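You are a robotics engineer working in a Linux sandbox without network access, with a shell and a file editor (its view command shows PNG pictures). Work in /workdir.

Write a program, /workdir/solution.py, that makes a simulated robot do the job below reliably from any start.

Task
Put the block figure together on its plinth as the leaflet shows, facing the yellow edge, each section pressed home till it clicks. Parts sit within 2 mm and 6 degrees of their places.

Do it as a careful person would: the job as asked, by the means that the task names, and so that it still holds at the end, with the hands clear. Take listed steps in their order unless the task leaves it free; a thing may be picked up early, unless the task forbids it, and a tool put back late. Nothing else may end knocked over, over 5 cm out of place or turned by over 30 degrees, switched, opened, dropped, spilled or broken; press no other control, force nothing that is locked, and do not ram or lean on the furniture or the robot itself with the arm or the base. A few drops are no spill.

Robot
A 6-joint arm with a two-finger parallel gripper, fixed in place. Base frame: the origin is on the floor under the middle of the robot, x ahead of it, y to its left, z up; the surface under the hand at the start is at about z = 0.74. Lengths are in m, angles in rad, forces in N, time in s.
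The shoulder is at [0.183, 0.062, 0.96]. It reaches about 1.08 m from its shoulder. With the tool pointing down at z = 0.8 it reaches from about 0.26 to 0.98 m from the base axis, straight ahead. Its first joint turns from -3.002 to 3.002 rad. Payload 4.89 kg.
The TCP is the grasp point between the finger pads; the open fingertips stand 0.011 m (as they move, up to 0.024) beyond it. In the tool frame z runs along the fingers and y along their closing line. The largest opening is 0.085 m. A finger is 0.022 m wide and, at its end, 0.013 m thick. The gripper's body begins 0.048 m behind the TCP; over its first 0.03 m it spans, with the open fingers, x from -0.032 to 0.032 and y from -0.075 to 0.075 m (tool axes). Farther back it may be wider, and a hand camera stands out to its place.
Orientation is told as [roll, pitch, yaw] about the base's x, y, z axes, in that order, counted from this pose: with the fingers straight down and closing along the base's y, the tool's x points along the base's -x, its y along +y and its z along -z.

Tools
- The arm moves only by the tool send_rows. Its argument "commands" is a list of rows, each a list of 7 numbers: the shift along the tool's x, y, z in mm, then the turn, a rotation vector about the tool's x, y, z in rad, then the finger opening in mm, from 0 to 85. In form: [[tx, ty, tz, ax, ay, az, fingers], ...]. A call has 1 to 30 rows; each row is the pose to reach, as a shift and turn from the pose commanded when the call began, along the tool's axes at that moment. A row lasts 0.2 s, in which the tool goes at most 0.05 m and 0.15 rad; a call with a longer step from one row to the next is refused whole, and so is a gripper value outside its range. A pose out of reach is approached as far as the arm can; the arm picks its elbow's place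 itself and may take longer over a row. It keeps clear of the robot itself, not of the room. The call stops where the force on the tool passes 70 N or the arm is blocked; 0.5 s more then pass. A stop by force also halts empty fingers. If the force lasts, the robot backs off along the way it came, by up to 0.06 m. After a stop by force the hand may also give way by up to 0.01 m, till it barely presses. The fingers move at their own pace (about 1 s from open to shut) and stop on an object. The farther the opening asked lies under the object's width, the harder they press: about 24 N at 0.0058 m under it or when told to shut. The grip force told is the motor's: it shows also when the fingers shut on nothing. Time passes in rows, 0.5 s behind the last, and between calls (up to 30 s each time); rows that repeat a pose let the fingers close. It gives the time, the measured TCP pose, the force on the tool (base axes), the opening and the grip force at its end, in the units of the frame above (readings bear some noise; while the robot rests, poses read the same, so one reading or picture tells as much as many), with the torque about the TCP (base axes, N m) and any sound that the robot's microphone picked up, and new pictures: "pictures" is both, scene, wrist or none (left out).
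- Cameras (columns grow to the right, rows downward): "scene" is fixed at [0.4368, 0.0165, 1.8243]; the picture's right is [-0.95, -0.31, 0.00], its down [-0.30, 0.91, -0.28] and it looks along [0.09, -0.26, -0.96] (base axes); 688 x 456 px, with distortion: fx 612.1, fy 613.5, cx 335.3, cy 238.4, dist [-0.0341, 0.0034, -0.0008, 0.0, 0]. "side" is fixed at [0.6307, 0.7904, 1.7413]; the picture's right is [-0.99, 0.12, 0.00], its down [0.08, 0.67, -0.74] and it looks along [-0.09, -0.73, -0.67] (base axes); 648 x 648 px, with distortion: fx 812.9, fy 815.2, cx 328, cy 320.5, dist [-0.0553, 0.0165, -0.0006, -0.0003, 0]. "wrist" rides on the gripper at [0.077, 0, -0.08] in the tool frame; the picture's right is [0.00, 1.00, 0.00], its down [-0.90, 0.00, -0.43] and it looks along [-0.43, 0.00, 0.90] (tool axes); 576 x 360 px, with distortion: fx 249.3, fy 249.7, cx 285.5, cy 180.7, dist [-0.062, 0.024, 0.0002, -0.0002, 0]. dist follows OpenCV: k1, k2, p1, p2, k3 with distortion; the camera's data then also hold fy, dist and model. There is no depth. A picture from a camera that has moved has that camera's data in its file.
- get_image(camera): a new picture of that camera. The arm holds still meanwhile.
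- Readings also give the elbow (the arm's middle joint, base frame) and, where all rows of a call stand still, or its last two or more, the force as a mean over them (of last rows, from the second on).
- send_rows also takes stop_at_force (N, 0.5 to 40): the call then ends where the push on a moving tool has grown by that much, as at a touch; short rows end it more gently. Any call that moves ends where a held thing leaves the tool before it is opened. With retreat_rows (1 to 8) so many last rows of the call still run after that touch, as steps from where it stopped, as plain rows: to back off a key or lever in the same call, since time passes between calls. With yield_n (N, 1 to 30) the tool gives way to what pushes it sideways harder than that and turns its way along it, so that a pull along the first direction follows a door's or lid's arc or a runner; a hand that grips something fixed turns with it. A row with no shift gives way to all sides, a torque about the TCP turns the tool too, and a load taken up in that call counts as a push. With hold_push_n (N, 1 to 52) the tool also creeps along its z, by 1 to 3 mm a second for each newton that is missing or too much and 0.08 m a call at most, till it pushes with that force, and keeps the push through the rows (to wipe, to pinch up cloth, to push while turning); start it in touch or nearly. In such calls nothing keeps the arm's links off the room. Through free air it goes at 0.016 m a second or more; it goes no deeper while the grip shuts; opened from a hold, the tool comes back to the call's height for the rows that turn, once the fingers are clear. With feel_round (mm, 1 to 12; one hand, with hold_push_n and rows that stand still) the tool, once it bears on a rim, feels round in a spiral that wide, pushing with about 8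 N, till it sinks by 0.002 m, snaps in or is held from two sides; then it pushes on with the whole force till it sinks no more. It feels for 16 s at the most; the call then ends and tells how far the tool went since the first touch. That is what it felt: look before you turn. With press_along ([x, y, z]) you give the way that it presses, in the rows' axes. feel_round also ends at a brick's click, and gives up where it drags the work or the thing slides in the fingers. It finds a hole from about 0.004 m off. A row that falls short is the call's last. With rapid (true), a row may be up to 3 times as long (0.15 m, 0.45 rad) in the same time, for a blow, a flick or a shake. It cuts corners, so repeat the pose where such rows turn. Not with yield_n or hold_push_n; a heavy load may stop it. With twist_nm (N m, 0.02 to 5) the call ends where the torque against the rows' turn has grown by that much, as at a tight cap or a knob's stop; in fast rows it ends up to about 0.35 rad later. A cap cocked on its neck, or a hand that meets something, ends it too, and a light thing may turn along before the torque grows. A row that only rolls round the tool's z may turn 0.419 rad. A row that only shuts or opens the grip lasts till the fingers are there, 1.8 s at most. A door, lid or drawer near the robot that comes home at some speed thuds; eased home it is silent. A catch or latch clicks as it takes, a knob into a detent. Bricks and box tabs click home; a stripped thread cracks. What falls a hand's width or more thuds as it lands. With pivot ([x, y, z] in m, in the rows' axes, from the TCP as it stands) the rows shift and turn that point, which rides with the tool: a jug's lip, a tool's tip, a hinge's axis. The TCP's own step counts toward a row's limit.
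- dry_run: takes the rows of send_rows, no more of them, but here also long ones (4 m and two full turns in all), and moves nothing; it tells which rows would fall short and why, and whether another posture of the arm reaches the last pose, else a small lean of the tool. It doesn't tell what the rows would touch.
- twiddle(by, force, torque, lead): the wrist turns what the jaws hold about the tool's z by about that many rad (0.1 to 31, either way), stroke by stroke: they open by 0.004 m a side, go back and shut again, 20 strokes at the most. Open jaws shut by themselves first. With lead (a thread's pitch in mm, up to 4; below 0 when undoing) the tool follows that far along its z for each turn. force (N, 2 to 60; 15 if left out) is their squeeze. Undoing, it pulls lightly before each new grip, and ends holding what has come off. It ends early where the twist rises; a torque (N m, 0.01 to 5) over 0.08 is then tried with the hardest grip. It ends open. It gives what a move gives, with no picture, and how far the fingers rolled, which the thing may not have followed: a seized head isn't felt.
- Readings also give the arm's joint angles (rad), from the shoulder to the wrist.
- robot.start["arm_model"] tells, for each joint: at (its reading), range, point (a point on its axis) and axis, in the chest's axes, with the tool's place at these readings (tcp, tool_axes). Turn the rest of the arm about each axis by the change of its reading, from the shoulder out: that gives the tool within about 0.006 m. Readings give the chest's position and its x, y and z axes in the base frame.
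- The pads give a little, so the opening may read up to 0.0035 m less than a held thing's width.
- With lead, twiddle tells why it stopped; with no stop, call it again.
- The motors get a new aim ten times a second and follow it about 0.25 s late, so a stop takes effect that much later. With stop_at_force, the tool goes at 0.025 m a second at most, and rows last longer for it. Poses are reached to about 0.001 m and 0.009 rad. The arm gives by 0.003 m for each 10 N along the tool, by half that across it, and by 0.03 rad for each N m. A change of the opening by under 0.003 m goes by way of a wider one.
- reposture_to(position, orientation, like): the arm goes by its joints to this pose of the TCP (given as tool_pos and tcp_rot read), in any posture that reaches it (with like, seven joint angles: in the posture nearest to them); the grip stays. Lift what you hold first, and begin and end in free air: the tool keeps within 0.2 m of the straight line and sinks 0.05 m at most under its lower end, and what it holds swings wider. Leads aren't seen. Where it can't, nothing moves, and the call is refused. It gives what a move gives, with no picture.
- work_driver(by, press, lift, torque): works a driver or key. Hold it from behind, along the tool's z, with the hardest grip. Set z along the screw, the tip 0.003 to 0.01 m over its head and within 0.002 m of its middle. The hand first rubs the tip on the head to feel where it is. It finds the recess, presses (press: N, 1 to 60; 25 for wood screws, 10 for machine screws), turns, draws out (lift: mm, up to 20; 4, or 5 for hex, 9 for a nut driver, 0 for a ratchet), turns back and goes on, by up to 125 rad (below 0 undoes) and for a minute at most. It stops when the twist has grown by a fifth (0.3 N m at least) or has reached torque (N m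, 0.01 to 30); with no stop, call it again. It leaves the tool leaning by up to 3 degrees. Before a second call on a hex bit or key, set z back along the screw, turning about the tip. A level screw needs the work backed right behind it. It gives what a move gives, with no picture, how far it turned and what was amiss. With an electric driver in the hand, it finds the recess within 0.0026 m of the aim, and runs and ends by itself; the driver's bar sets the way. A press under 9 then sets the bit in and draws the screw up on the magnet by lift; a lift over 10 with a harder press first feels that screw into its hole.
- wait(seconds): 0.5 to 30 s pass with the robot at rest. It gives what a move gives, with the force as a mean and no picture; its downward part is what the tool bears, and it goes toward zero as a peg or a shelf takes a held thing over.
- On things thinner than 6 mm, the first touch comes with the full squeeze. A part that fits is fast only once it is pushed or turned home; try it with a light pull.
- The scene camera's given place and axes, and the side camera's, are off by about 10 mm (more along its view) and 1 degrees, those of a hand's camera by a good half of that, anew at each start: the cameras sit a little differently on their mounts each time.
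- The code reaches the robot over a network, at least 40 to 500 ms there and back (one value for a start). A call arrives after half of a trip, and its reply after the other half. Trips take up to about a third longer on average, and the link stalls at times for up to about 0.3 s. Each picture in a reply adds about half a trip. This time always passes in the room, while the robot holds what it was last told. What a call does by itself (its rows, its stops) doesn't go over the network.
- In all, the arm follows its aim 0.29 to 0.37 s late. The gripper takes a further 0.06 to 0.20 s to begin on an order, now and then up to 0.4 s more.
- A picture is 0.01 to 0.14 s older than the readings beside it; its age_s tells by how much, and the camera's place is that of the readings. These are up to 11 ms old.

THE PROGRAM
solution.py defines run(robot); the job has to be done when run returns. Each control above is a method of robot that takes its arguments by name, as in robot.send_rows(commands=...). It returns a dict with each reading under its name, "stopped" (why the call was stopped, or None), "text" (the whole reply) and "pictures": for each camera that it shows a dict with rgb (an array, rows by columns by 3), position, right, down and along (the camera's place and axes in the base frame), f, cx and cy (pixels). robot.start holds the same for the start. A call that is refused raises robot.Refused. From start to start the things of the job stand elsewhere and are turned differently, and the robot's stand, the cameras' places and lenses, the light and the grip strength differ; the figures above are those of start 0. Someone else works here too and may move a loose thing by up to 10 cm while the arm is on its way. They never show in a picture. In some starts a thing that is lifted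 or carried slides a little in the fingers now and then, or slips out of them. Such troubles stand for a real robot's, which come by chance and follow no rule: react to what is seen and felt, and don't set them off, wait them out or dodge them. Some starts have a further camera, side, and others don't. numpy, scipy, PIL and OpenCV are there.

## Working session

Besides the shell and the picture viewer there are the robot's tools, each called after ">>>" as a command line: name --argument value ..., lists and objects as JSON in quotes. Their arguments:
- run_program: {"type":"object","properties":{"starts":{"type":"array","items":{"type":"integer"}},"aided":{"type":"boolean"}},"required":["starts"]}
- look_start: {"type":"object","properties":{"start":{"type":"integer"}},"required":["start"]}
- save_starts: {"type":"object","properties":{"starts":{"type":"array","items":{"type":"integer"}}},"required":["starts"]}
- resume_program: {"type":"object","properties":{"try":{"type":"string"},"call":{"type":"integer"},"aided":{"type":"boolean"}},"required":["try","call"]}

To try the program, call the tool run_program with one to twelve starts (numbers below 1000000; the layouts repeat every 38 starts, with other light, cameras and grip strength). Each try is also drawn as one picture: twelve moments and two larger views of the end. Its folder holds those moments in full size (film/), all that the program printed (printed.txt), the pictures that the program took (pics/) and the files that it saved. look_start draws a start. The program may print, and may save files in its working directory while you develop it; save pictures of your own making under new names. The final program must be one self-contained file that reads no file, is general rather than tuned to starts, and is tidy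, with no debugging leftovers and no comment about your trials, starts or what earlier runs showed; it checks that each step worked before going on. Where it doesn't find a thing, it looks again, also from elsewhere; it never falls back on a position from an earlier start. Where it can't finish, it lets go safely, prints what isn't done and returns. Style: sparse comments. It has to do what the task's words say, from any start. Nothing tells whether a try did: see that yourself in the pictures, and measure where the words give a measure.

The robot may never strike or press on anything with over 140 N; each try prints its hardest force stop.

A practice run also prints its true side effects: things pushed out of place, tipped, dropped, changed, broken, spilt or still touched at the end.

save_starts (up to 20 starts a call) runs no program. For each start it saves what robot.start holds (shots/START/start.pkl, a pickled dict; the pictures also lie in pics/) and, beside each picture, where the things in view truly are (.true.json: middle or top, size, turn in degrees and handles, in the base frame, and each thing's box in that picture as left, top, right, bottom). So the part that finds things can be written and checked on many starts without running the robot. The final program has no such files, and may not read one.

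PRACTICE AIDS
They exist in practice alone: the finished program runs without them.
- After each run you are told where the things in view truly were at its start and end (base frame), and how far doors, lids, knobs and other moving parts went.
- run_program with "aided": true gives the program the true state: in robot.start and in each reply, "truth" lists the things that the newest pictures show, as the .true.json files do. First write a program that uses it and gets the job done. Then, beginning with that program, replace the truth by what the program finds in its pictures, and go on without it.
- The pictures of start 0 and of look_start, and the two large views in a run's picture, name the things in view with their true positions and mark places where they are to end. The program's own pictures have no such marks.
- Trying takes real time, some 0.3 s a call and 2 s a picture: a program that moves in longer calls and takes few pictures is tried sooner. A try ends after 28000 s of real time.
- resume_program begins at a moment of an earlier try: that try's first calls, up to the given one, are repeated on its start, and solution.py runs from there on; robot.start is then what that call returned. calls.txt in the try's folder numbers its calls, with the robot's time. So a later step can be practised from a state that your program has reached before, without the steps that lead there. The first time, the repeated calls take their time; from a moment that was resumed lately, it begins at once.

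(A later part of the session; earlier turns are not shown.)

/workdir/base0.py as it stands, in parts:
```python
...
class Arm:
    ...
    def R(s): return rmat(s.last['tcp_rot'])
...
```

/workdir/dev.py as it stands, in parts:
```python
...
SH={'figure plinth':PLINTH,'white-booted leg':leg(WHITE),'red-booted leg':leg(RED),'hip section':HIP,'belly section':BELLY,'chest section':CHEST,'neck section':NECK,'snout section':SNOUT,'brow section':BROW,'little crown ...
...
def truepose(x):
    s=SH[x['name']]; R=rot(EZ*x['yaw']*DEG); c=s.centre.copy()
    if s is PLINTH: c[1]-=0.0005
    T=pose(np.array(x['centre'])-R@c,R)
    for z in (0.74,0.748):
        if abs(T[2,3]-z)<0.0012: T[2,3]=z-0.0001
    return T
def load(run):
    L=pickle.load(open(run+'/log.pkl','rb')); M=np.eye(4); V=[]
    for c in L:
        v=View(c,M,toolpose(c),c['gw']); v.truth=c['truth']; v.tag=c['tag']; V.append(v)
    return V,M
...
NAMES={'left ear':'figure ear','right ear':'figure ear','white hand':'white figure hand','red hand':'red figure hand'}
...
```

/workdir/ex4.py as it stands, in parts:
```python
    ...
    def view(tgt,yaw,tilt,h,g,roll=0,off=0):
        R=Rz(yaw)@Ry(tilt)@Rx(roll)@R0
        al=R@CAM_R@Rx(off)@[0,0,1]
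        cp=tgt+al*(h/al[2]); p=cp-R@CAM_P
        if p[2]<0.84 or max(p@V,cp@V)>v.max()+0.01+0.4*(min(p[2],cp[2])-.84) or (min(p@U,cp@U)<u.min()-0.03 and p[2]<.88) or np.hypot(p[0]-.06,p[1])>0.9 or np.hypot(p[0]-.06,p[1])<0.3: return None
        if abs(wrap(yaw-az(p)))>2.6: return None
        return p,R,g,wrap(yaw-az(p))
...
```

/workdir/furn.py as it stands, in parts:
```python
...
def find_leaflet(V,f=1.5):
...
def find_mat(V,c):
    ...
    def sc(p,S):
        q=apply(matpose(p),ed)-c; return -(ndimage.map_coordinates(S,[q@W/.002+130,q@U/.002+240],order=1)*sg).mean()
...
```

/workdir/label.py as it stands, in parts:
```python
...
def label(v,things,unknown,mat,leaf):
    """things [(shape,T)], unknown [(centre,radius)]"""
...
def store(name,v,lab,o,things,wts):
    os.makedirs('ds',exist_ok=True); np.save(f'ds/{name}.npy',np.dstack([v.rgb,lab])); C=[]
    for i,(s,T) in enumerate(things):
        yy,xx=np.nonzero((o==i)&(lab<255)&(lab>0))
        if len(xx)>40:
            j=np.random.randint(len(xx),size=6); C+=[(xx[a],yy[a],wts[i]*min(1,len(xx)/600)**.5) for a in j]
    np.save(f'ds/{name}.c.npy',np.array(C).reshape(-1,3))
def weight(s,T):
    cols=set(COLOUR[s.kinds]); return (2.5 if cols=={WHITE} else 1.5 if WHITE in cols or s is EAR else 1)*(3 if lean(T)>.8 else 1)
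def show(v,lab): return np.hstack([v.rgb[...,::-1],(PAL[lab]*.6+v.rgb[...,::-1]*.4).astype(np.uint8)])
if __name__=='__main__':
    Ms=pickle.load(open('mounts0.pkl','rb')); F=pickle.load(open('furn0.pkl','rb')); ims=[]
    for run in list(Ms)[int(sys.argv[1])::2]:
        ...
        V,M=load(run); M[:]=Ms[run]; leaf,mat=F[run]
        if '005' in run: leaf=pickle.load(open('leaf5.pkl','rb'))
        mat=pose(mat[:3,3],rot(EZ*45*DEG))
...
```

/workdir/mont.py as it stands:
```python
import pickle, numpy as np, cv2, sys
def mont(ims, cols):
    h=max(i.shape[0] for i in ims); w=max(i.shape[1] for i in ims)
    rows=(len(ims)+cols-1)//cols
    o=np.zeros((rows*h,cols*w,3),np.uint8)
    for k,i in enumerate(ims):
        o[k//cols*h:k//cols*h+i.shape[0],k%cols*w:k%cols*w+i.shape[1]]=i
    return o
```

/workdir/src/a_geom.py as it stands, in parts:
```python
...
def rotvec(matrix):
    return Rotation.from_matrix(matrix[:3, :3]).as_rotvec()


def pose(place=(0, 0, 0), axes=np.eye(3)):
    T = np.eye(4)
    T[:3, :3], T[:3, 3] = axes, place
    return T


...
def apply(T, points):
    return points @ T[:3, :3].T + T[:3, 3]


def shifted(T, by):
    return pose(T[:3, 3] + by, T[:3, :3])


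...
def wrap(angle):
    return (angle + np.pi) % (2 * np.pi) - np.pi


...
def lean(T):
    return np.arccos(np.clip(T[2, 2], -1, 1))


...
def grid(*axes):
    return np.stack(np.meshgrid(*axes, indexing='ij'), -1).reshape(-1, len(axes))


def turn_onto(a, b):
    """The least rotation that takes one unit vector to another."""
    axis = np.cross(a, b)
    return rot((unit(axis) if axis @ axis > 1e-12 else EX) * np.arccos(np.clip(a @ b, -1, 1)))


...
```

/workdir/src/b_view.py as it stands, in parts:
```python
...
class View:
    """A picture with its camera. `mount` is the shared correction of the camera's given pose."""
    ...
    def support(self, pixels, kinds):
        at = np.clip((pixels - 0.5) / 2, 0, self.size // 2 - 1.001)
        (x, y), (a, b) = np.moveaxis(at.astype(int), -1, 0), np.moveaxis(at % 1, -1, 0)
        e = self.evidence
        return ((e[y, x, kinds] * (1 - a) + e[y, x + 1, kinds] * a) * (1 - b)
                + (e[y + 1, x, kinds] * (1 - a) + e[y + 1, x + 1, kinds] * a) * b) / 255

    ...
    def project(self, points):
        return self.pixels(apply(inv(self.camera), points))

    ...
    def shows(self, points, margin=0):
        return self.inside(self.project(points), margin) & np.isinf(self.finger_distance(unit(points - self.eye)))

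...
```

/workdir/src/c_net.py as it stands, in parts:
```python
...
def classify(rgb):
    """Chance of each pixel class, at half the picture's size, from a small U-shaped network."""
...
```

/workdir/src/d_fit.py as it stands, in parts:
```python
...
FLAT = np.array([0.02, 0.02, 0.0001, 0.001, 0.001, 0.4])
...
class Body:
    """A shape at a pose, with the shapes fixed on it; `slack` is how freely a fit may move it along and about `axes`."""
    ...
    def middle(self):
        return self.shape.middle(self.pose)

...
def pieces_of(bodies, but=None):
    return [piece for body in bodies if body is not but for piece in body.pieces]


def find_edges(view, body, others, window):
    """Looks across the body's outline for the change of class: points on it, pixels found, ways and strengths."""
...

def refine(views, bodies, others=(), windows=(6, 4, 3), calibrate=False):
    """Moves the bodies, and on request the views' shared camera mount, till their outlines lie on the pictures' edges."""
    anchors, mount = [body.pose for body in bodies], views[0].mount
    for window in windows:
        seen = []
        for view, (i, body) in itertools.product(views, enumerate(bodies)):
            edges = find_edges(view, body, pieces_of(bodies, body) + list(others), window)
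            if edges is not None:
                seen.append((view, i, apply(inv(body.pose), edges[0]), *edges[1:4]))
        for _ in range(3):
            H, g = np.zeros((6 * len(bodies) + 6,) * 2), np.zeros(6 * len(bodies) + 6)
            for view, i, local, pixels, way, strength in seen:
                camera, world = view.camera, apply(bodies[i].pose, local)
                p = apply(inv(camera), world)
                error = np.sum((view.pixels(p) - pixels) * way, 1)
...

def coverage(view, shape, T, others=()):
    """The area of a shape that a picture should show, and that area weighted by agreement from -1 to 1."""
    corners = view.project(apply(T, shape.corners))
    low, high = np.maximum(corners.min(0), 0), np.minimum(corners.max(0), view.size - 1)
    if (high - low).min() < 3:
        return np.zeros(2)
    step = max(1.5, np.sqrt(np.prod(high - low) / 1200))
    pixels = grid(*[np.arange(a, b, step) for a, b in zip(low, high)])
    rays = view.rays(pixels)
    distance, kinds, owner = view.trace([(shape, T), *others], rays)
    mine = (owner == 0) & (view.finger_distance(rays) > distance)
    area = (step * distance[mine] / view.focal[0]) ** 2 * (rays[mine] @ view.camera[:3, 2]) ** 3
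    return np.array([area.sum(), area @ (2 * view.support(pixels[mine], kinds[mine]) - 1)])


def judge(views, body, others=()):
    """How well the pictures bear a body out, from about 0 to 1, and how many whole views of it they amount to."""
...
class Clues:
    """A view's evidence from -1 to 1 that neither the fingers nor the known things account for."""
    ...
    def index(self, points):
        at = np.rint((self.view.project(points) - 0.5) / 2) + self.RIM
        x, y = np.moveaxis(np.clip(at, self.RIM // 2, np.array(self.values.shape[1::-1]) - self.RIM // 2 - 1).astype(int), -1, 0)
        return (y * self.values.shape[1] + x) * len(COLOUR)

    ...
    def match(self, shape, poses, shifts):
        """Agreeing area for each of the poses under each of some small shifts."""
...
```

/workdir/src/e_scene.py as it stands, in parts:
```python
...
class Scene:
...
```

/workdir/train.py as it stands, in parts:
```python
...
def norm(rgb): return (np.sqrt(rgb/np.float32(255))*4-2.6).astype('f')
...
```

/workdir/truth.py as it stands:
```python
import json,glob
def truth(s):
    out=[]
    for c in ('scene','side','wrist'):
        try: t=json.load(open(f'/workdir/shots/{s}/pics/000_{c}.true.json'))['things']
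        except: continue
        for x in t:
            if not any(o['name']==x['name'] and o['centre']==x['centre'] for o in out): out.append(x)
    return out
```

```bash
cd /workdir && cat > auto.py <<'E'
from dev import *
import label as LB, inspect
src=open('src/d_fit.py').read(); src=src[src.index('def refine('):src.index('def coverage(')]
src=src.replace('def refine(','def refine2(').replace("            edges = find_edges(view, body, pieces_of(bodies, body) + list(others), window)","            edges = find_edges(view, body, pieces_of(view.bodies, body) + list(others), window) if body in view.bodies else None").replace("[body.pose for body in bodies]","[getattr(body,'anchor',body.pose) for body in bodies]")
exec(src)
def fits(x,s,T,d=.003,a=5):
    yaw=min(abs(wrap(np.arctan2((T@S)[1,0],(T@S)[0,0])-x['yaw']*DEG)) for S in s.twins)/DEG
    return np.linalg.norm(s.middle(T)-x['centre'])<d and abs(lean(T)/DEG-x['tilt'])<a and (x['tilt']>45 or yaw<a+3)
def hunt(sc,b,views,others,x,start=None):
    s=b.shape; c=np.array(x['centre']); near=sorted((v for v in views if v.shows(c[None],5)[0]),key=lambda v:np.linalg.norm(v.eye-c))[:5]
    if not near: return
    if start is not None: P=[start]
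    else:
        t=x['tilt']*DEG; R=[]
        if t<45*DEG:
            for a in np.arange(24)*15*DEG:
                r=rot(np.array([np.cos(a),np.sin(a),0])*t); R.append(rot(EZ*(x['yaw']*DEG-np.arctan2(r[1,0],r[0,0])))@r)
        else: R=[rot(EZ*a)@rot(EX*t)@rot(EZ*k) for a in np.arange(24)*15*DEG for k in np.arange(8)*np.pi/4]
        P=np.array([pose(c-r@s.centre,r) for r in R]); sco=sum(clue(v).match(s,P,np.zeros((1,3)))[:,0] for v in near); Q=[]
        for k in np.argsort(-sco)[:20]:
            if all(s.gap(P[k],o)[1]>25*DEG for o in Q): Q.append(P[k])
        P=Q[:3]
    res=[]
    for T in P:
        t=Body(s,shifted(T,c-s.middle(T)),np.r_[.0004,.0004,.0004,.3,.3,.3]); refine(near,[t],others,(6,4,3,3)); q,am=judge(near,t,others)
        if fits(x,s,t.pose): res.append((q,t.pose))
    if res:
        q,T=max(res,key=lambda r:r[0])
        if q>.45: b.pose=T; b.anchor=shifted(T,c-s.middle(T)); b.slack=np.r_[.0004,.0004,.0004,.1,.1,.1]
_cl={}
def clue(v):
    if v not in _cl:
        if len(_cl)>8: _cl.pop(next(iter(_cl)))
        _cl[v]=Clues(v)
    return _cl[v]
def solve(V,mat,leaf,first=(8,5),known=None):
    I={}
    for v in V:
        v.all=[]
        for x in v.truth:
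            if x['name'] not in SH: continue
            k=(x['name'],tuple(x['centre']),x['yaw'],x['tilt'])
            if k not in I:
                b=I[k]=Body(SH[x['name']]); b.x=x; b.views=[]; b.key=k
                if x['tilt']<2:
                    b.pose=b.anchor=truepose(x); flat=x['tilt']==0 and min(abs(b.pose[2,3]-z) for z in (.7399,.7479))<1e-5
                    b.slack=np.r_[.0003,.0003,.0001,.001,.001,.005] if flat else np.r_[.0004,.0004,.0005,[.01+x['tilt']*.015]*2,.005]
                elif known and k in known and known[k] is not None:
                    b.pose=known[k]; b.anchor=shifted(b.pose,x['centre']-b.middle); b.slack=np.r_[.0004,.0004,.0004,.1,.1,.1]
            I[k].views.append(v); v.all.append(I[k])
    def joint(w,furn=()):
        for v in V: v.bodies=[b for b in v.all if b.pose is not None]+list(furn)
        refine2(V,[b for b in I.values() if b.pose is not None]+list(furn),windows=w,calibrate=True)
    joint(first)
    for b in I.values():
        if b.pose is None:
            v=b.views[0]; st=[T for n,T in getattr(v,'belief',[]) if NAMES.get(n,n)==b.x['name'] and T is not None and fits(b.x,b.shape,T,.004,6)]
            hunt(None,b,b.views,pieces_of(v.all,b),b.x,st[0] if st else None)
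    joint((4,3))
    for f in (mat,leaf):
        if f is not None:
            for v in V: v.bodies=[b for b in v.all if b.pose is not None]+[f]
            refine2(V[:40],[f],windows=(6,4))
    return I
def write(name,V,mat,leaf,extra=1):
    for i,v in enumerate(V):
        th=[(b.shape,b.pose) for b in v.all if b.pose is not None]; un=[(np.array(b.x['centre']),b.shape.radius+.003) for b in v.all if b.pose is None]
        lab,o=LB.label(v,th,un,mat.pose,leaf.pose if leaf else None); LB.store(f'{name}_{i}',v,lab,o,th,[LB.weight(*t) for t in th])
if __name__=='__main__':
    Ms=pickle.load(open('mounts0.pkl','rb')); F=pickle.load(open('furn0.pkl','rb')); os.makedirs('fits',exist_ok=True)
    for run in list(Ms)[int(sys.argv[1])::2]:
        t=time.time(); V,M=load(run); M[:]=Ms[run]; leaf,mat=F[run]; f=f'fits/{run[5:]}.pkl'; known=None
        if '005' in run: leaf=pickle.load(open('leaf5.pkl','rb'))
        mat=pose(mat[:3,3],rot(EZ*45*DEG))
        if os.path.exists(f): M[:],mat,leaf,known=pickle.load(open(f,'rb'))
        M0=M.copy(); mat=Body(MAT,mat,FLAT*[1,1,1,1,1,1e-4]); leaf=Body(LEAFLET,leaf,FLAT*[.05,.05,1,1,1,.005]); I=solve(V,mat,leaf,known=known); D=inv(M0)@M
        q=[judge(b.views,b,pieces_of(b.views[0].all,b))[0] for b in I.values() if b.pose is not None]
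        print(run,(D[:3,3]*1000).round(1),(rotvec(D)/DEG).round(2),(M[:3,3]*1000).round(1),np.percentile(q,[0,50,100]).round(2),[(b.x['name'],b.x['tilt'],len(b.views)) for b in I.values() if b.pose is None],round(time.time()-t),flush=True)
        pickle.dump((M,mat.pose,leaf.pose,{k:b.pose for k,b in I.items()}),open(f,'wb')); write(run[5:],V,mat,leaf)
E
export OPENBLAS_NUM_THREADS=1; python3 auto.py 0 & python3 auto.py 1; wait
```

```text
runs/007_start38 [ 0.  -1.  -0.3] [-0.04  0.04 -0.01] [-0.9  1.9 10.2] [0.46 0.68 0.79] [] 16
runs/007_start41 [-0.2  0.2 -0. ] [ 0.02 -0.05  0.02] [ -4.1  -2.8 -11.5] [0.52 0.66 0.77] [('red-sleeved arm', 90, 23)] 20
runs/007_start42 [-0.5  1.5  0. ] [ 0.2  -0.05  0.01] [-0.2  0.9 -0.8] [0.53 0.61 0.76] [('figure ear', 90, 23), ('white-sleeved arm', 90, 23)] 16
runs/007_start44 [-0.6 -0.6  0.2] [-0.24 -0.03  0.04] [-3.2  0.6  7.2] [0.53 0.64 0.77] [('white-sleeved arm', 66, 23)] 15
runs/008_start48 [-0.1  0.6  0.2] [0.03 0.   0.01] [ 4.3 -2.7  5.2] [0.54 0.65 0.73] [('red-sleeved arm', 90, 28)] 20
runs/008_start46 [-0.  -0.4  0.2] [-0.07 -0.09  0.01] [ 2.1  4.8 -0.6] [0.57 0.66 0.76] [] 24
runs/008_start49 [ 0.5 -1.1 -0.1] [ 0.   -0.1   0.02] [-1.2 -0.8 -8.8] [0.48 0.65 0.76] [] 23
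runs/008_start53 [-0.6 -0.5 -0.2] [-0.05  0.02  0.02] [ 1.7 -5.9  4.4] [0.39 0.64 0.78] [] 25
runs/008_start55 [ 0.3 -0.4 -0.3] [0.03 0.06 0.02] [-1.9 -4.9  9.1] [0.53 0.64 0.75] [('white figure hand', 90, 26)] 19
runs/008_start63 [0.6 0.3 0.1] [-0.07 -0.12 -0.01] [ 5.3 -4.9 -5.8] [0.55 0.67 0.76] [('white-sleeved arm', 90, 29)] 19
runs/008_start64 [-0.6  1.3  0.2] [0.34 0.03 0.03] [ 6.6  2.8 -7.4] [0.53 0.66 0.76] [('white-booted leg', 90, 28)] 18
runs/008_start65 [-0.1 -0.  -0.1] [-0.   -0.01 -0.01] [ 4.4  0.6 -8.4] [0.54 0.66 0.78] [('figure ear', 90, 31), ('figure ear', 90, 31)] 26
runs/008_start67 [-1.4  0.3 -0.2] [ 0.25  0.14 -0.01] [ 7.3  1.1 -3.2] [0.42 0.62 0.77] [('white figure hand', 20, 30)] 25
runs/008_start70 [0.5 0.5 0.3] [ 0.18 -0.   -0.  ] [-2.7 -1.6  3.1] [0.51 0.62 0.76] [('figure ear', 90, 34), ('white-sleeved arm', 90, 34)] 24
runs/008_start73 [ 0.2 -0.3 -0.4] [ 0.1   0.03 -0.01] [3.4 1.9 4.8] [0.5  0.62 0.76] [] 25
runs/008_start75 [-0.1  2.5 -0.1] [ 0.49 -0.11  0.03] [-4.7  5.3 -4.1] [0.42 0.63 0.77] [] 27
runs/005_start5 [-0.   0.1 -0.2] [ 0.06 -0.   -0.03] [ 0.7 -2.5 -1.5] [0.54 0.7  0.78] [] 33
```

```bash
cd /workdir && cat > t3.py <<'E'
from auto import *
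ims=[]
for run in ['007_start41','007_start42','007_start44','008_start48','008_start55','008_start63','008_start64','008_start65','008_start70']:
    V,M=load('runs/'+run); M[:],mat,leaf,known=pickle.load(open(f'fits/{run}.pkl','rb'))
    for x in V[0].truth:
        if x['tilt']>45:
            c=np.array(x['centre']); print(run,x); row=[]
            near=sorted((v for v in V if v.shows(c[None],25)[0]),key=lambda v:np.linalg.norm(v.eye-c))[:3]
            for v in near:
                p=v.project(c); r=int(SH[x['name']].radius*1.3/np.linalg.norm(c-v.eye)*250); k=cv2.resize(v.evidence,None,fx=2,fy=2).argmax(-1)
                for a in (((v.rgb[...,::-1]/255.)**.7*255).astype(np.uint8),LB.PAL[k]):
                    im=cv2.resize(cv2.getRectSubPix(a,(2*r,2*r),tuple(map(float,p))),(130,130),interpolation=cv2.INTER_CUBIC); cv2.circle(im,(65,65),2,(255,0,255),-1); row.append(im)
            ims.append(np.hstack(row))
cv2.imwrite('v/t1.png',mont(ims,2))
E
python3 t3.py
```

```text
007_start41 {'name': 'red-sleeved arm', 'centre': [1.009, -0.177, 0.756], 'size': [0.04, 0.032, 0.052], 'yaw': -135.0, 'tilt': 90, 'foot_top_z': [0.74, 0.772]}
007_start42 {'name': 'figure ear', 'centre': [0.415, -0.5, 0.752], 'size': [0.024, 0.024, 0.024], 'yaw': -130.0, 'tilt': 90, 'foot_top_z': [0.74, 0.764]}
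007_start42 {'name': 'white-sleeved arm', 'centre': [0.603, -0.593, 0.756], 'size': [0.04, 0.032, 0.052], 'yaw': -120.0, 'tilt': 90, 'foot_top_z': [0.74, 0.772]}
007_start44 {'name': 'white-sleeved arm', 'centre': [0.608, -0.677, 0.761], 'size': [0.04, 0.032, 0.052], 'yaw': 104.0, 'tilt': 66, 'foot_top_z': [0.733, 0.79]}
008_start48 {'name': 'red-sleeved arm', 'centre': [0.982, -0.199, 0.76], 'size': [0.04, 0.032, 0.052], 'yaw': 1.0, 'tilt': 90, 'foot_top_z': [0.74, 0.78]}
008_start55 {'name': 'white figure hand', 'centre': [0.7, -0.098, 0.752], 'size': [0.032, 0.024, 0.03], 'yaw': 61.0, 'tilt': 90, 'foot_top_z': [0.74, 0.764]}
008_start63 {'name': 'white-sleeved arm', 'centre': [0.515, -0.298, 0.756], 'size': [0.04, 0.032, 0.052], 'yaw': 30.0, 'tilt': 90, 'foot_top_z': [0.74, 0.772]}
008_start64 {'name': 'white-booted leg', 'centre': [0.838, 0.137, 0.764], 'size': [0.032, 0.048, 0.046], 'yaw': -38.0, 'tilt': 90, 'foot_top_z': [0.74, 0.788]}
008_start65 {'name': 'figure ear', 'centre': [0.799, -0.517, 0.752], 'size': [0.024, 0.024, 0.024], 'yaw': 32.0, 'tilt': 90, 'foot_top_z': [0.74, 0.764]}
008_start65 {'name': 'figure ear', 'centre': [0.519, -0.295, 0.752], 'size': [0.024, 0.024, 0.024], 'yaw': -72.0, 'tilt': 90, 'foot_top_z': [0.74, 0.764]}
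008_start70 {'name': 'figure ear', 'centre': [0.61, -0.636, 0.752], 'size': [0.024, 0.024, 0.024], 'yaw': -31.0, 'tilt': 90, 'foot_top_z': [0.74, 0.764]}
008_start70 {'name': 'white-sleeved arm', 'centre': [0.687, -0.575, 0.756], 'size': [0.04, 0.032, 0.052], 'yaw': 43.0, 'tilt': 90, 'foot_top_z': [0.74, 0.772]}
008_start70 {'name': 'red figure hand', 'centre': [0.804, -0.454, 0.752], 'size': [0.032, 0.024, 0.03], 'yaw': -159.0, 'tilt': 90, 'foot_top_z': [0.74, 0.764]}
```

View /workdir/v/t1.png

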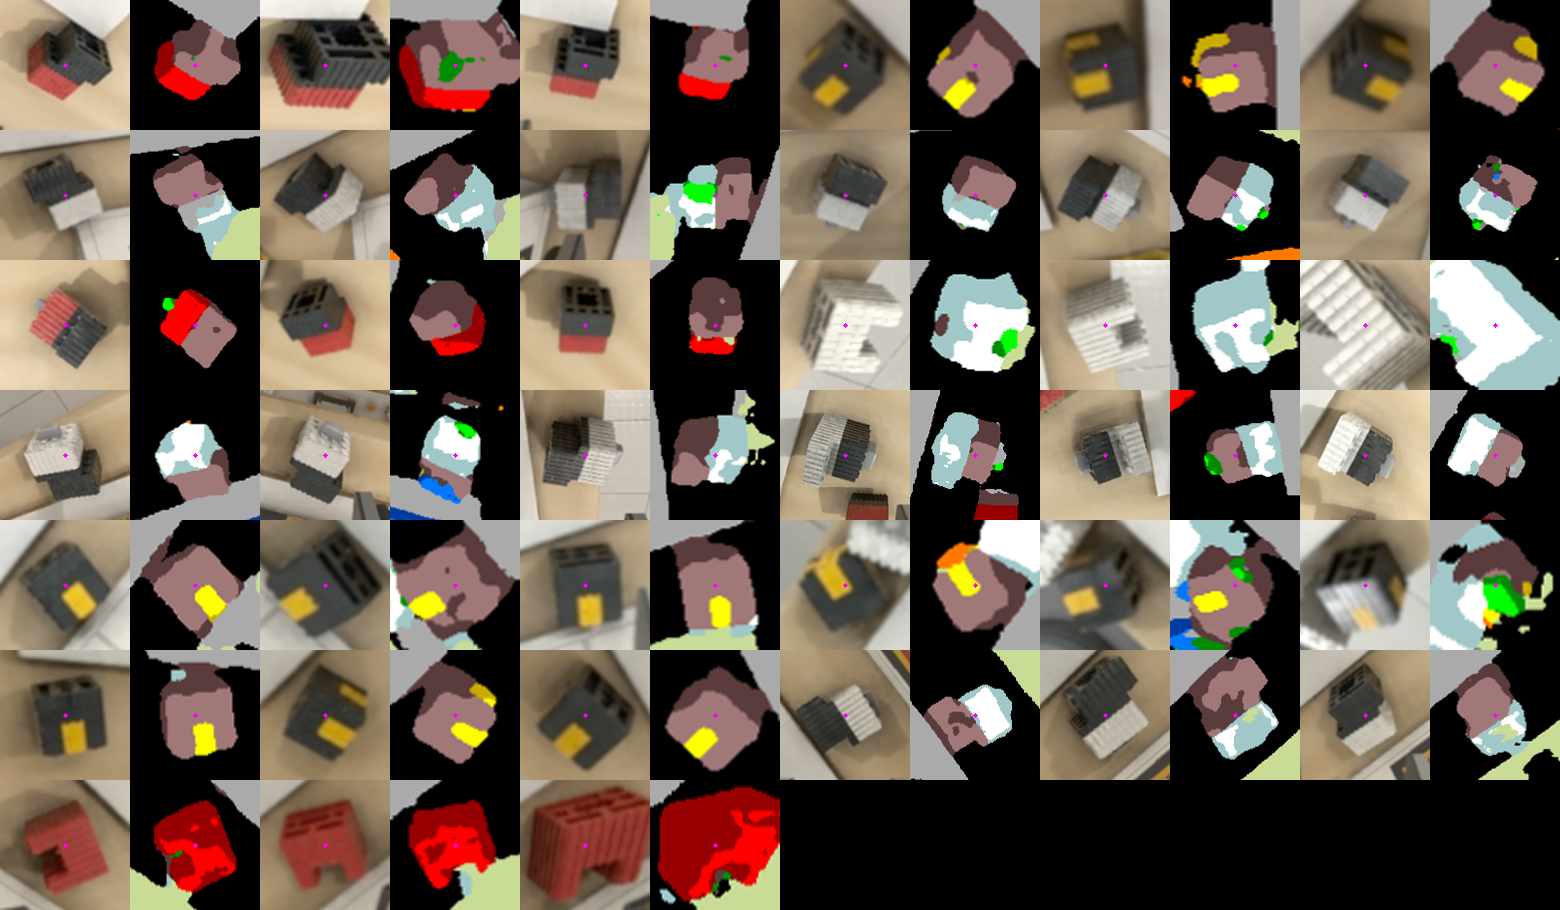

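```bash
cd /workdir && python3 - <<'E'
s=open('auto.py').read()
s=s.replace("    if not near: return\n","    if not near: return\n    if x['tilt']>40: near=[plain(v) for v in near]\n")
s=s.replace("_cl={}\n","""import copy
def plain(v):
    w=copy.copy(v); w.evidence=(classify(v.rgb)@(255*(COLOUR[:,None]==COLOUR)).astype('f')*.999).astype(np.uint8); return w
_cl={}
""")
s=s.replace("if q>.45: b.pose=T; b.anchor=shifted(T,c-s.middle(T)); b.slack=np.r_[.0004,.0004,.0004,.1,.1,.1]","if q>.36: b.pose=T; b.anchor=shifted(T,c-s.middle(T)); b.slack=np.r_[.0004,.0004,.0004,.02,.02,.02]")
s=s.replace("        t=Body(s,shifted(T,c-s.middle(T)),np.r_[.0004,.0004,.0004,.3,.3,.3]); refine(near,[t],others,(6,4,3,3));","""        t=Body(s,shifted(T,c-s.middle(T)),np.r_[.0004,.0004,.0004,.3,.3,.3]); refine(near,[t],others,(6,4,3,3))
        up=t.pose[2,:3]; ax=np.eye(3)[np.abs(up).argmax()]*np.sign(up[np.abs(up).argmax()])
        if x['tilt'] in (90,180) and up@ax>.98:
            T=pose(c,t.pose[:3,:3]@turn_onto(ax,up))@pose(-s.centre); t=Body(s,T,np.r_[.0003,.0003,.0003,.003,.003,.1]); refine(near,[t],others,(4,3))
       """)
open('auto.py','w').write(s)
E
cat > t3.py <<'E'
from auto import *
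ims=[]
for s in (1,3,8,27):
    p=pickle.load(open(f'shots/{s}/start.pkl','rb'))['pictures']['scene']['rgb']
    k=cv2.resize(classify(p),None,fx=2,fy=2).argmax(-1); ims.append(np.hstack([p[...,::-1],LB.PAL[k]]))
cv2.imwrite('v/t1.png',mont(ims,1))
E
export OPENBLAS_NUM_THREADS=1; python3 t3.py; python3 auto.py 0 & python3 auto.py 1; wait
```

```text
runs/007_start41 [ 0.  0. -0.] [ 0.  0. -0.] [ -4.1  -2.8 -11.5] [0.4  0.64 0.77] [] 13
runs/007_start38 [ 0.  0. -0.] [ 0.  0. -0.] [-0.9  1.9 10.2] [0.46 0.68 0.79] [] 15
runs/007_start44 [ 0. -0.  0.] [ 0. -0. -0.] [-3.2  0.6  7.3] [0.39 0.64 0.77] [] 19
runs/007_start42 [0. 0. 0.] [ 0.  0. -0.] [-0.2  0.9 -0.8] [0.29 0.61 0.76] [] 23
runs/008_start48 [ 0.  0. -0.] [ 0. -0. -0.] [ 4.3 -2.6  5.2] [0.4  0.64 0.73] [] 22
runs/008_start46 [ 0.  0. -0.] [ 0. -0.  0.] [ 2.1  4.8 -0.7] [0.57 0.66 0.76] [] 18
runs/008_start53 [-0. -0. -0.] [-0.  0.  0.] [ 1.7 -5.9  4.4] [0.39 0.64 0.78] [] 24
runs/008_start49 [-0. -0.  0.] [-0.  0. -0.] [-1.2 -0.8 -8.8] [0.48 0.65 0.76] [] 24
runs/008_start55 [ 0. -0.  0.] [-0. -0.  0.] [-1.9 -4.9  9.1] [0.43 0.64 0.75] [] 17
runs/008_start63 [-0. -0. -0.] [-0.  0. -0.] [ 5.3 -4.9 -5.8] [0.36 0.66 0.76] [] 19
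runs/008_start64 [-0. -0.  0.] [-0.  0.  0.] [ 6.6  2.8 -7.4] [0.27 0.65 0.76] [] 19
runs/008_start65 [ 0. -0. -0.] [-0. -0. -0.] [ 4.4  0.6 -8.4] [0.28 0.64 0.78] [] 21
runs/008_start67 [0. 0. 0.] [ 0.  0. -0.] [ 7.3  1.1 -3.2] [0.42 0.62 0.77] [('white figure hand', 20, 30)] 16
runs/008_start70 [-0. -0. -0.] [-0. -0.  0.] [-2.7 -1.6  3.1] [0.33 0.6  0.76] [] 24
runs/008_start73 [-0. -0.  0.] [-0.  0.  0.] [3.4 1.9 4.8] [0.5  0.62 0.76] [] 20
runs/008_start75 [ 0.  0. -0.] [ 0. -0.  0.] [-4.7  5.3 -4.1] [0.42 0.63 0.77] [] 17
runs/005_start5 [-0. -0.  0.] [-0.  0.  0.] [ 0.7 -2.5 -1.5] [0.54 0.7  0.78] [] 30
```

View /workdir/v/t1.png

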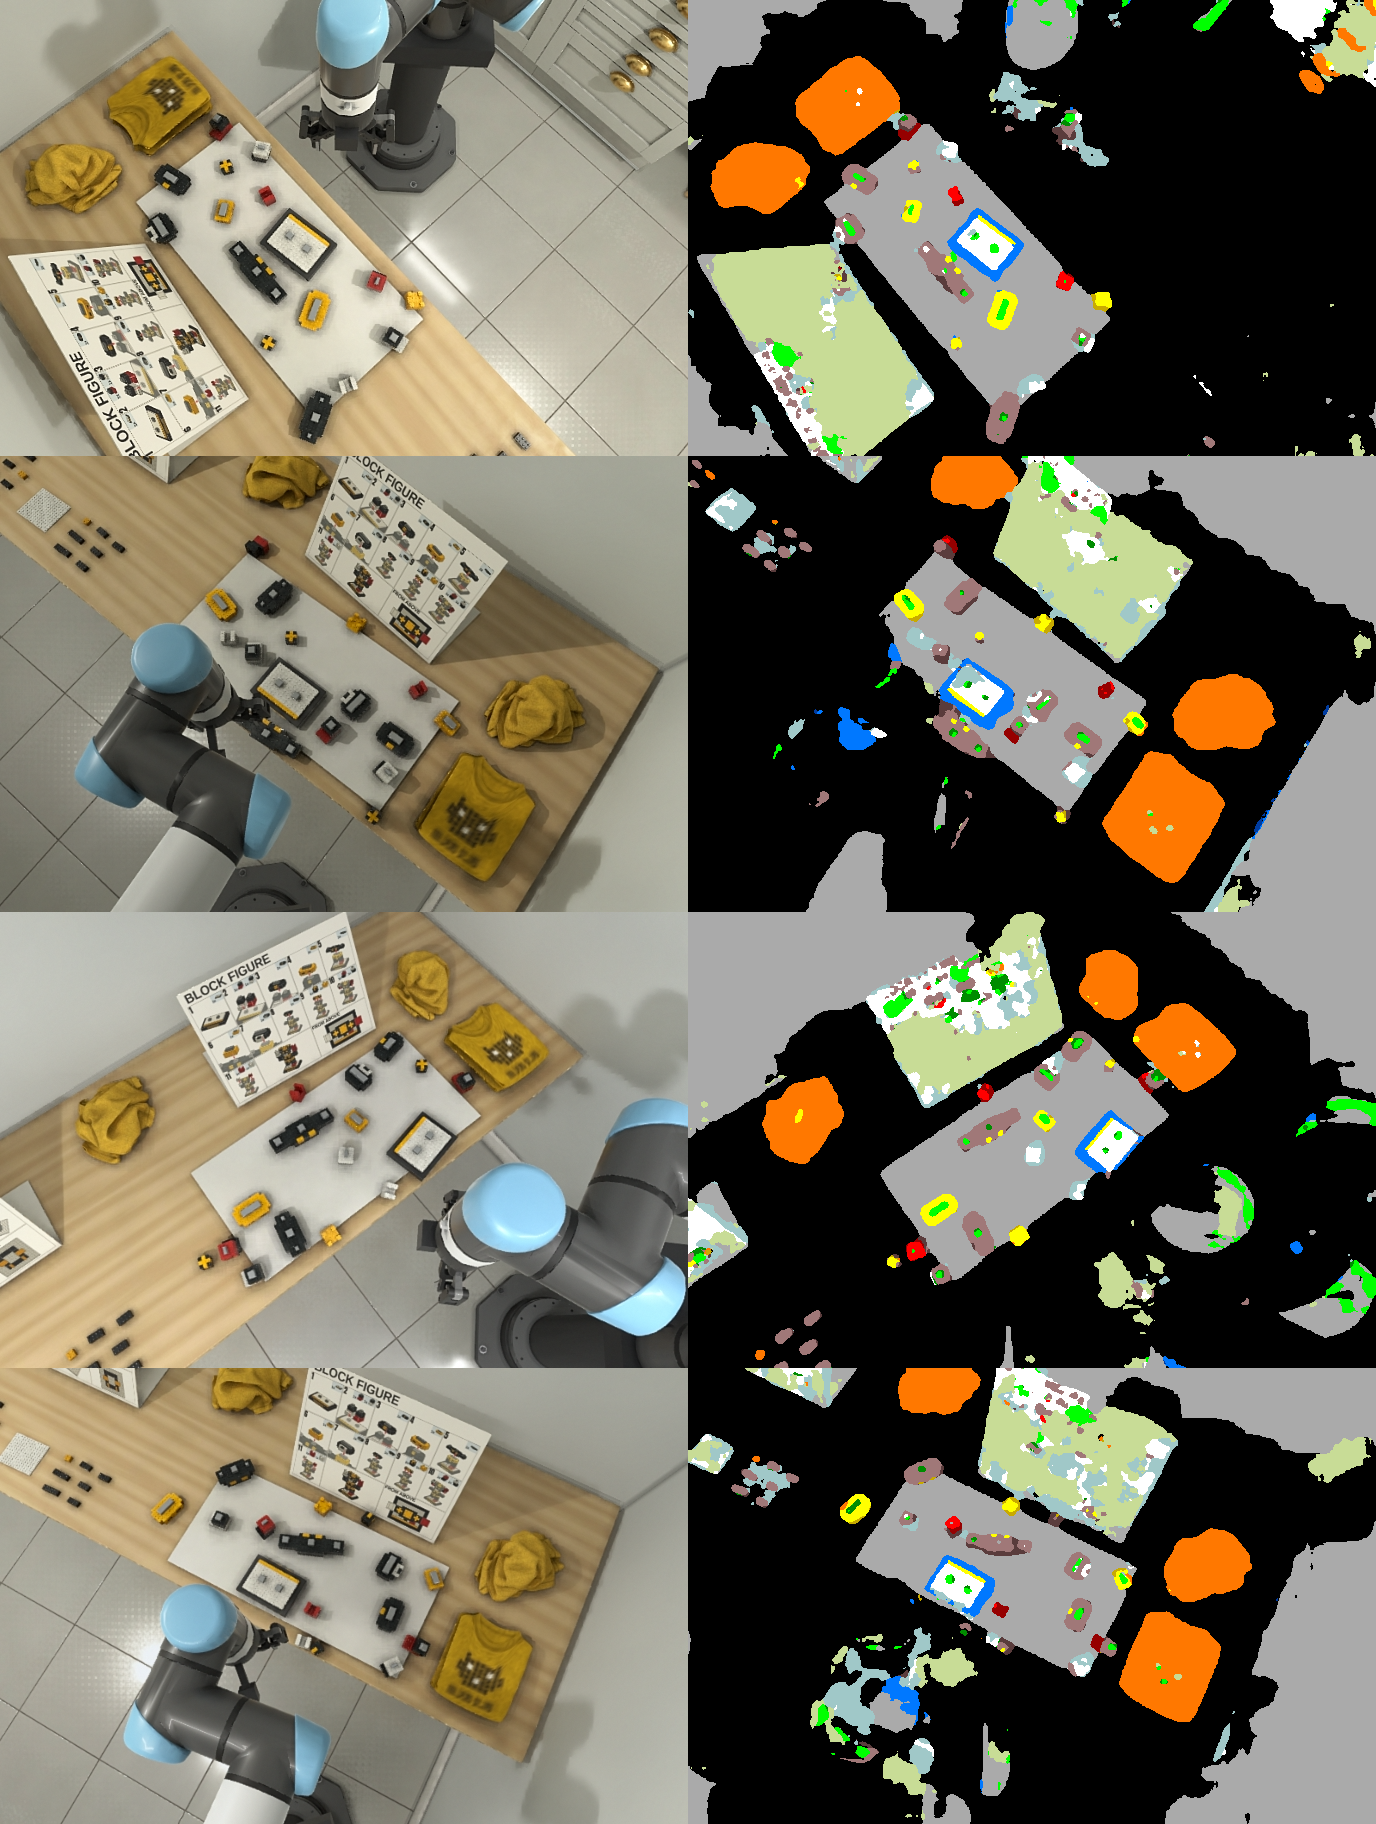

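```bash
cd /workdir && cat > scn.py <<'E'
from auto import *
import furn
from truth import truth
def arm_mask(v,st):
    m=st['arm_model']; P=np.array(m['point'])+st['chest position']; n=np.array(m['axis'][1]); tcp=np.array(st['tool_pos'])
    segs=[(P[0]-[0,0,.2],P[0],.09),(P[1],P[3]+n*.138,.075),(P[3]+n*.138,P[3],.08),(P[3],P[4],.07),(P[4],P[5],.07),(P[5],P[6],.07),(P[6]+[0,0,.04],tcp+[0,0,.03],.06),(tcp+[0,-.06,.04],tcp+[0,.06,.04],.04),(tcp+[0,-.05,0],tcp+[0,.05,0],.025),(tcp+[-.08,0,.09],tcp+[.04,0,.1],.03)]
    o=np.zeros(v.size[::-1],np.uint8)
    for a,b,r in segs:
        for s in np.linspace(0,1,16):
            p=a+(b-a)*s; q=v.project(p)
            if np.abs(q).max()<3000: cv2.circle(o,tuple(q.astype(int)),int(r/np.linalg.norm(p-v.eye)*v.focal[0]*1.1),1,-1)
    return o>0
ims=[]
for s in range(int(sys.argv[1]),38,2):
    st=pickle.load(open(f'shots/{s}/start.pkl','rb')); M=np.eye(4); v=View(st['pictures']['scene'],M); v.truth=truth(s)
    th=[(SH[x['name']],truepose(x)) for x in v.truth if x['tilt']<2]; pts=np.concatenate([apply(T,sh.points[sh.normals[:,2]>0][::3]) for sh,T in th]); kk=np.concatenate([sh.kinds[sh.normals[:,2]>0][::3] for sh,T in th]); best=(-1,)
    for a in grid(np.arange(-10,11),np.arange(-10,11),[-3,0,3])*.004:
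        M[:]=pose(axes=rot(a)); best=max(best,(v.support(v.project(pts),kk).mean(),*a))
    M[:]=pose(axes=rot(best[1:])); MOUNT[:]=[.012,.012,.02,.03,.03,.03]
    I=solve([v],None,None,(5,4,3)); sc=Scene(); sc.find_mat([v]); sc.mat.pose=pose(sc.mat.pose[:3,3],rot(EZ*-135*DEG)); sc.mat.slack=FLAT*[1,1,1,1,1,1e-4]; refine([v],[sc.mat],pieces_of(v.all),(8,5,3))
    L,q=furn.find_leaflet([v],2)
    for b in v.all:
        if b.x['tilt']>=2 and b.pose is not None and b.x['tilt']>40: b.pose=None
    th=[(b.shape,b.pose) for b in v.all if b.pose is not None]; un=[(np.array(b.x['centre']),b.shape.radius+.003) for b in v.all if b.pose is None]
    lab,o=LB.label(v,th,un,sc.mat.pose,L); lab[arm_mask(v,st)&(lab>0)]=255
    rel=inv(sc.mat.pose)@L
    print(s,len(v.truth),round(best[0],2),(M[:3,3]*1000).round(),(rotvec(M)/DEG).round(1),q,sc.mat.pose[:2,3].round(3),rel[:2,3].round(3),round(np.arctan2(rel[1,0],rel[0,0])/DEG,1),flush=True)
    LB.store(f'scene_{s}',v,lab,o,th,[.5]*len(th)); pickle.dump((M,sc.mat.pose,L),open(f'fits/scene{s}.pkl','wb'))
    ims.append(cv2.resize((LB.PAL[lab]*.35+v.rgb[...,::-1]*.65).astype(np.uint8),None,fx=.58,fy=.58,interpolation=cv2.INTER_AREA))
cv2.imwrite(f'v/lab{sys.argv[1]}.png',mont(ims,4))
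E
cat > t3.py <<'E'
from auto import *
V,M=load('runs/006_start5'); M[:],mat,leaf,_=pickle.load(open('fits/005_start5.pkl','rb')); mat=Body(MAT,mat); leaf=Body(LEAFLET,leaf)
M0=M.copy(); I=solve(V,None,None,(4,3)); print((inv(M0)@M).round(4),[(b.x['name'],b.x['tilt']) for b in I.values() if b.pose is None]); write('006_start5',V,mat,leaf)
E
export OPENBLAS_NUM_THREADS=1; python3 scn.py 0 & python3 scn.py 1; wait; python3 t3.py
```

```text
0 16 0.79 [  6.  -2. -14.] [-0.8  1.   0.7] (228, np.float64(0.17)) [ 0.59  -0.263] [-0.054  0.2  ] -2.4
1 16 0.78 [ 3.  6. 12.] [-0.1  0.2 -0.3] (175, np.float64(0.22)) [ 0.697 -0.371] [0.014 0.215] -4.6
3 16 0.71 [  9.   1. -18.] [-0.6 -0.  -0.4] (183, np.float64(0.16)) [ 0.66  -0.265] [0.005 0.214] -7.1
2 16 0.73 [ 2.  1. 28.] [-0.1  0.1 -0.3] (228, np.float64(0.15)) [ 0.765 -0.3  ] [-0.001  0.228] 4.9
5 16 0.79 [11. 12. 10.] [0.8 0.1 0.7] (101, np.float64(0.24)) [ 0.626 -0.23 ] [-0.024  0.229] 9.8
4 16 0.69 [ 10.   3. -17.] [-0.1 -0.  -0.1] (102, np.float64(0.19)) [ 0.663 -0.265] [0.056 0.21 ] 0.7
7 16 0.8 [-4.  2.  3.] [-0.4 -0.1 -1. ] (310, np.float64(0.14)) [ 0.731 -0.264] [0.034 0.218] 2.8
6 16 0.68 [-4.  0. -1.] [-0.6  0.1  0.1] (214, np.float64(0.19)) [ 0.661 -0.334] [0.006 0.204] -0.6
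9 16 0.72 [ 4.  4. -2.] [-1.3  0.7 -0.6] (259, np.float64(0.16)) [ 0.662 -0.405] [-0.053  0.196] -4.5
8 16 0.74 [-11.  -4.  15.] [-0.2  0.2  0.5] (170, np.float64(0.17)) [ 0.766 -0.37 ] [0.069 0.215] -3.8
11 16 0.76 [-3.  5. 11.] [-0.6 -0.7 -0.5] (42, np.float64(0.23)) [ 0.732 -0.267] [-0.029  0.208] 3.5
10 16 0.74 [ 2. -7. -2.] [-0.1  0.1  0.4] (224, np.float64(0.16)) [ 0.66  -0.405] [0.018 0.218] 5.5
13 16 0.77 [-2. -3.  9.] [-0.5 -0.9  0.3] (273, np.float64(0.21)) [ 0.661 -0.405] [-0.024  0.22 ] -4.5
12 16 0.71 [ -7.  -2. -16.] [-0.5  0.3  0.6] (188, np.float64(0.21)) [ 0.625 -0.44 ] [0.012 0.187] 1.1
15 16 0.73 [1. 3. 5.] [-0.2 -0.6 -0.4] (145, np.float64(0.15)) [ 0.694 -0.299] [-0.002  0.208] 6.3
17 16 0.71 [ 5. -2. -4.] [-1.3 -0.8 -1.1] (196, np.float64(0.23)) [ 0.73  -0.335] [-0.008  0.218] -7.0
14 16 0.77 [ 6. -7. -2.] [-0.5  0.2 -0.6] (273, np.float64(0.13)) [ 0.659 -0.407] [0.008 0.209] 3.3
16 16 0.69 [ 0.  4. -3.] [-0.2  1.3 -0.4] (218, np.float64(0.14)) [ 0.591 -0.404] [0.02  0.228] 3.5
19 16 0.81 [-1.  7.  2.] [-0.6  0.6  0.6] (252, np.float64(0.21)) [ 0.66  -0.264] [0.069 0.221] -4.1
18 16 0.72 [-1. -1. -1.] [-0.3 -0.5  1.5] (174, np.float64(0.17)) [ 0.659 -0.335] [-0.029  0.227] -1.8
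21 16 0.77 [ 11. -10. -15.] [0.2 0.7 0.9] (250, np.float64(0.17)) [ 0.726 -0.335] [0.011 0.213] 0.6
20 16 0.75 [ 3. -5. 15.] [-0.9 -0.1  0.6] (188, np.float64(0.16)) [ 0.695 -0.23 ] [-0.043  0.218] -2.9
23 16 0.77 [-4.  1.  2.] [-0.8 -0.  -0.5] (223, np.float64(0.14)) [ 0.766 -0.37 ] [-0.021  0.211] -3.7
22 16 0.74 [ 1. -6.  7.] [-0.7  0.5  0.2] (164, np.float64(0.26)) [ 0.731 -0.333] [0.079 0.209] 1.0
25 16 0.81 [-5. -9. 16.] [-0.7  0.   0.6] (273, np.float64(0.2)) [ 0.665 -0.422] [-0.052  0.198] -1.5
24 16 0.74 [ 5. -1. 13.] [-0.9 -0.3 -0.1] (182, np.float64(0.15)) [ 0.624 -0.37 ] [0.018 0.225] 1.4
27 16 0.72 [2. 3. 1.] [-0.1 -0.1  0.4] (199, np.float64(0.2)) [ 0.73  -0.335] [0.048 0.197] -0.6
26 16 0.7 [ 1. -0. -0.] [0.9 0.4 0.2] (176, np.float64(0.14)) [ 0.661 -0.196] [-0.027  0.205] -6.9
29 16 0.77 [  2.  -5. -13.] [-0.3  0.6  0.4] (188, np.float64(0.16)) [ 0.731 -0.406] [0.004 0.227] 6.5
28 16 0.71 [-1. -4. -9.] [ 0.4  0.9 -0.8] (165, np.float64(0.18)) [ 0.729 -0.335] [-0.051  0.23 ] -9.7
30 16 0.78 [-2.  3. -6.] [ 0.8 -0.1 -0. ] (151, np.float64(0.19)) [ 0.59  -0.335] [-0.034  0.21 ] 4.0
31 16 0.77 [1. 2. 7.] [-0.1 -0.4 -0.7] (188, np.float64(0.16)) [ 0.624 -0.441] [0.039 0.22 ] 0.8
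32 16 0.75 [  1. -11.  11.] [ 0.4  0.1 -0.2] (300, np.float64(0.16)) [ 0.696 -0.301] [0.053 0.218] 5.3
33 16 0.68 [  1.  -3. -27.] [-0.4  0.2 -0.1] (63, np.float64(0.23)) [ 0.626 -0.372] [-0.079  0.199] 1.6
34 16 0.73 [ 6. -6. 34.] [-0.4  0.3 -0.6] (262, np.float64(0.21)) [ 0.694 -0.371] [-0.081  0.187] 0.2
35 16 0.73 [-2. -3.  2.] [-0.3  0.2  0.1] (160, np.float64(0.13)) [ 0.66  -0.263] [-0.006  0.225] 8.0
36 16 0.8 [ 6. -4. -2.] [-0.   0.5  0.3] (110, np.float64(0.2)) [ 0.592 -0.407] [0.007 0.208] -6.6
37 16 0.77 [ 1.  1. -2.] [ 0.2 -0.7 -0.4] (196, np.float64(0.14)) [ 0.624 -0.301] [-0.068  0.213] -1.6
[[ 1.0e+00 -2.0e-04  3.0e-04 -2.0e-04]
 [ 2.0e-04  1.0e+00  1.5e-03 -4.0e-04]
 [-3.0e-04 -1.5e-03  1.0e+00  0.0e+00]
 [ 0.0e+00  0.0e+00  0.0e+00  1.0e+00]] [('brow section', 12), ('little crown', 12), ('figure ear', 21), ('figure ear', 21), ('figure ear', 20), ('figure ear', 18), ('white figure hand', 66), ('figure ear', 12)]
```

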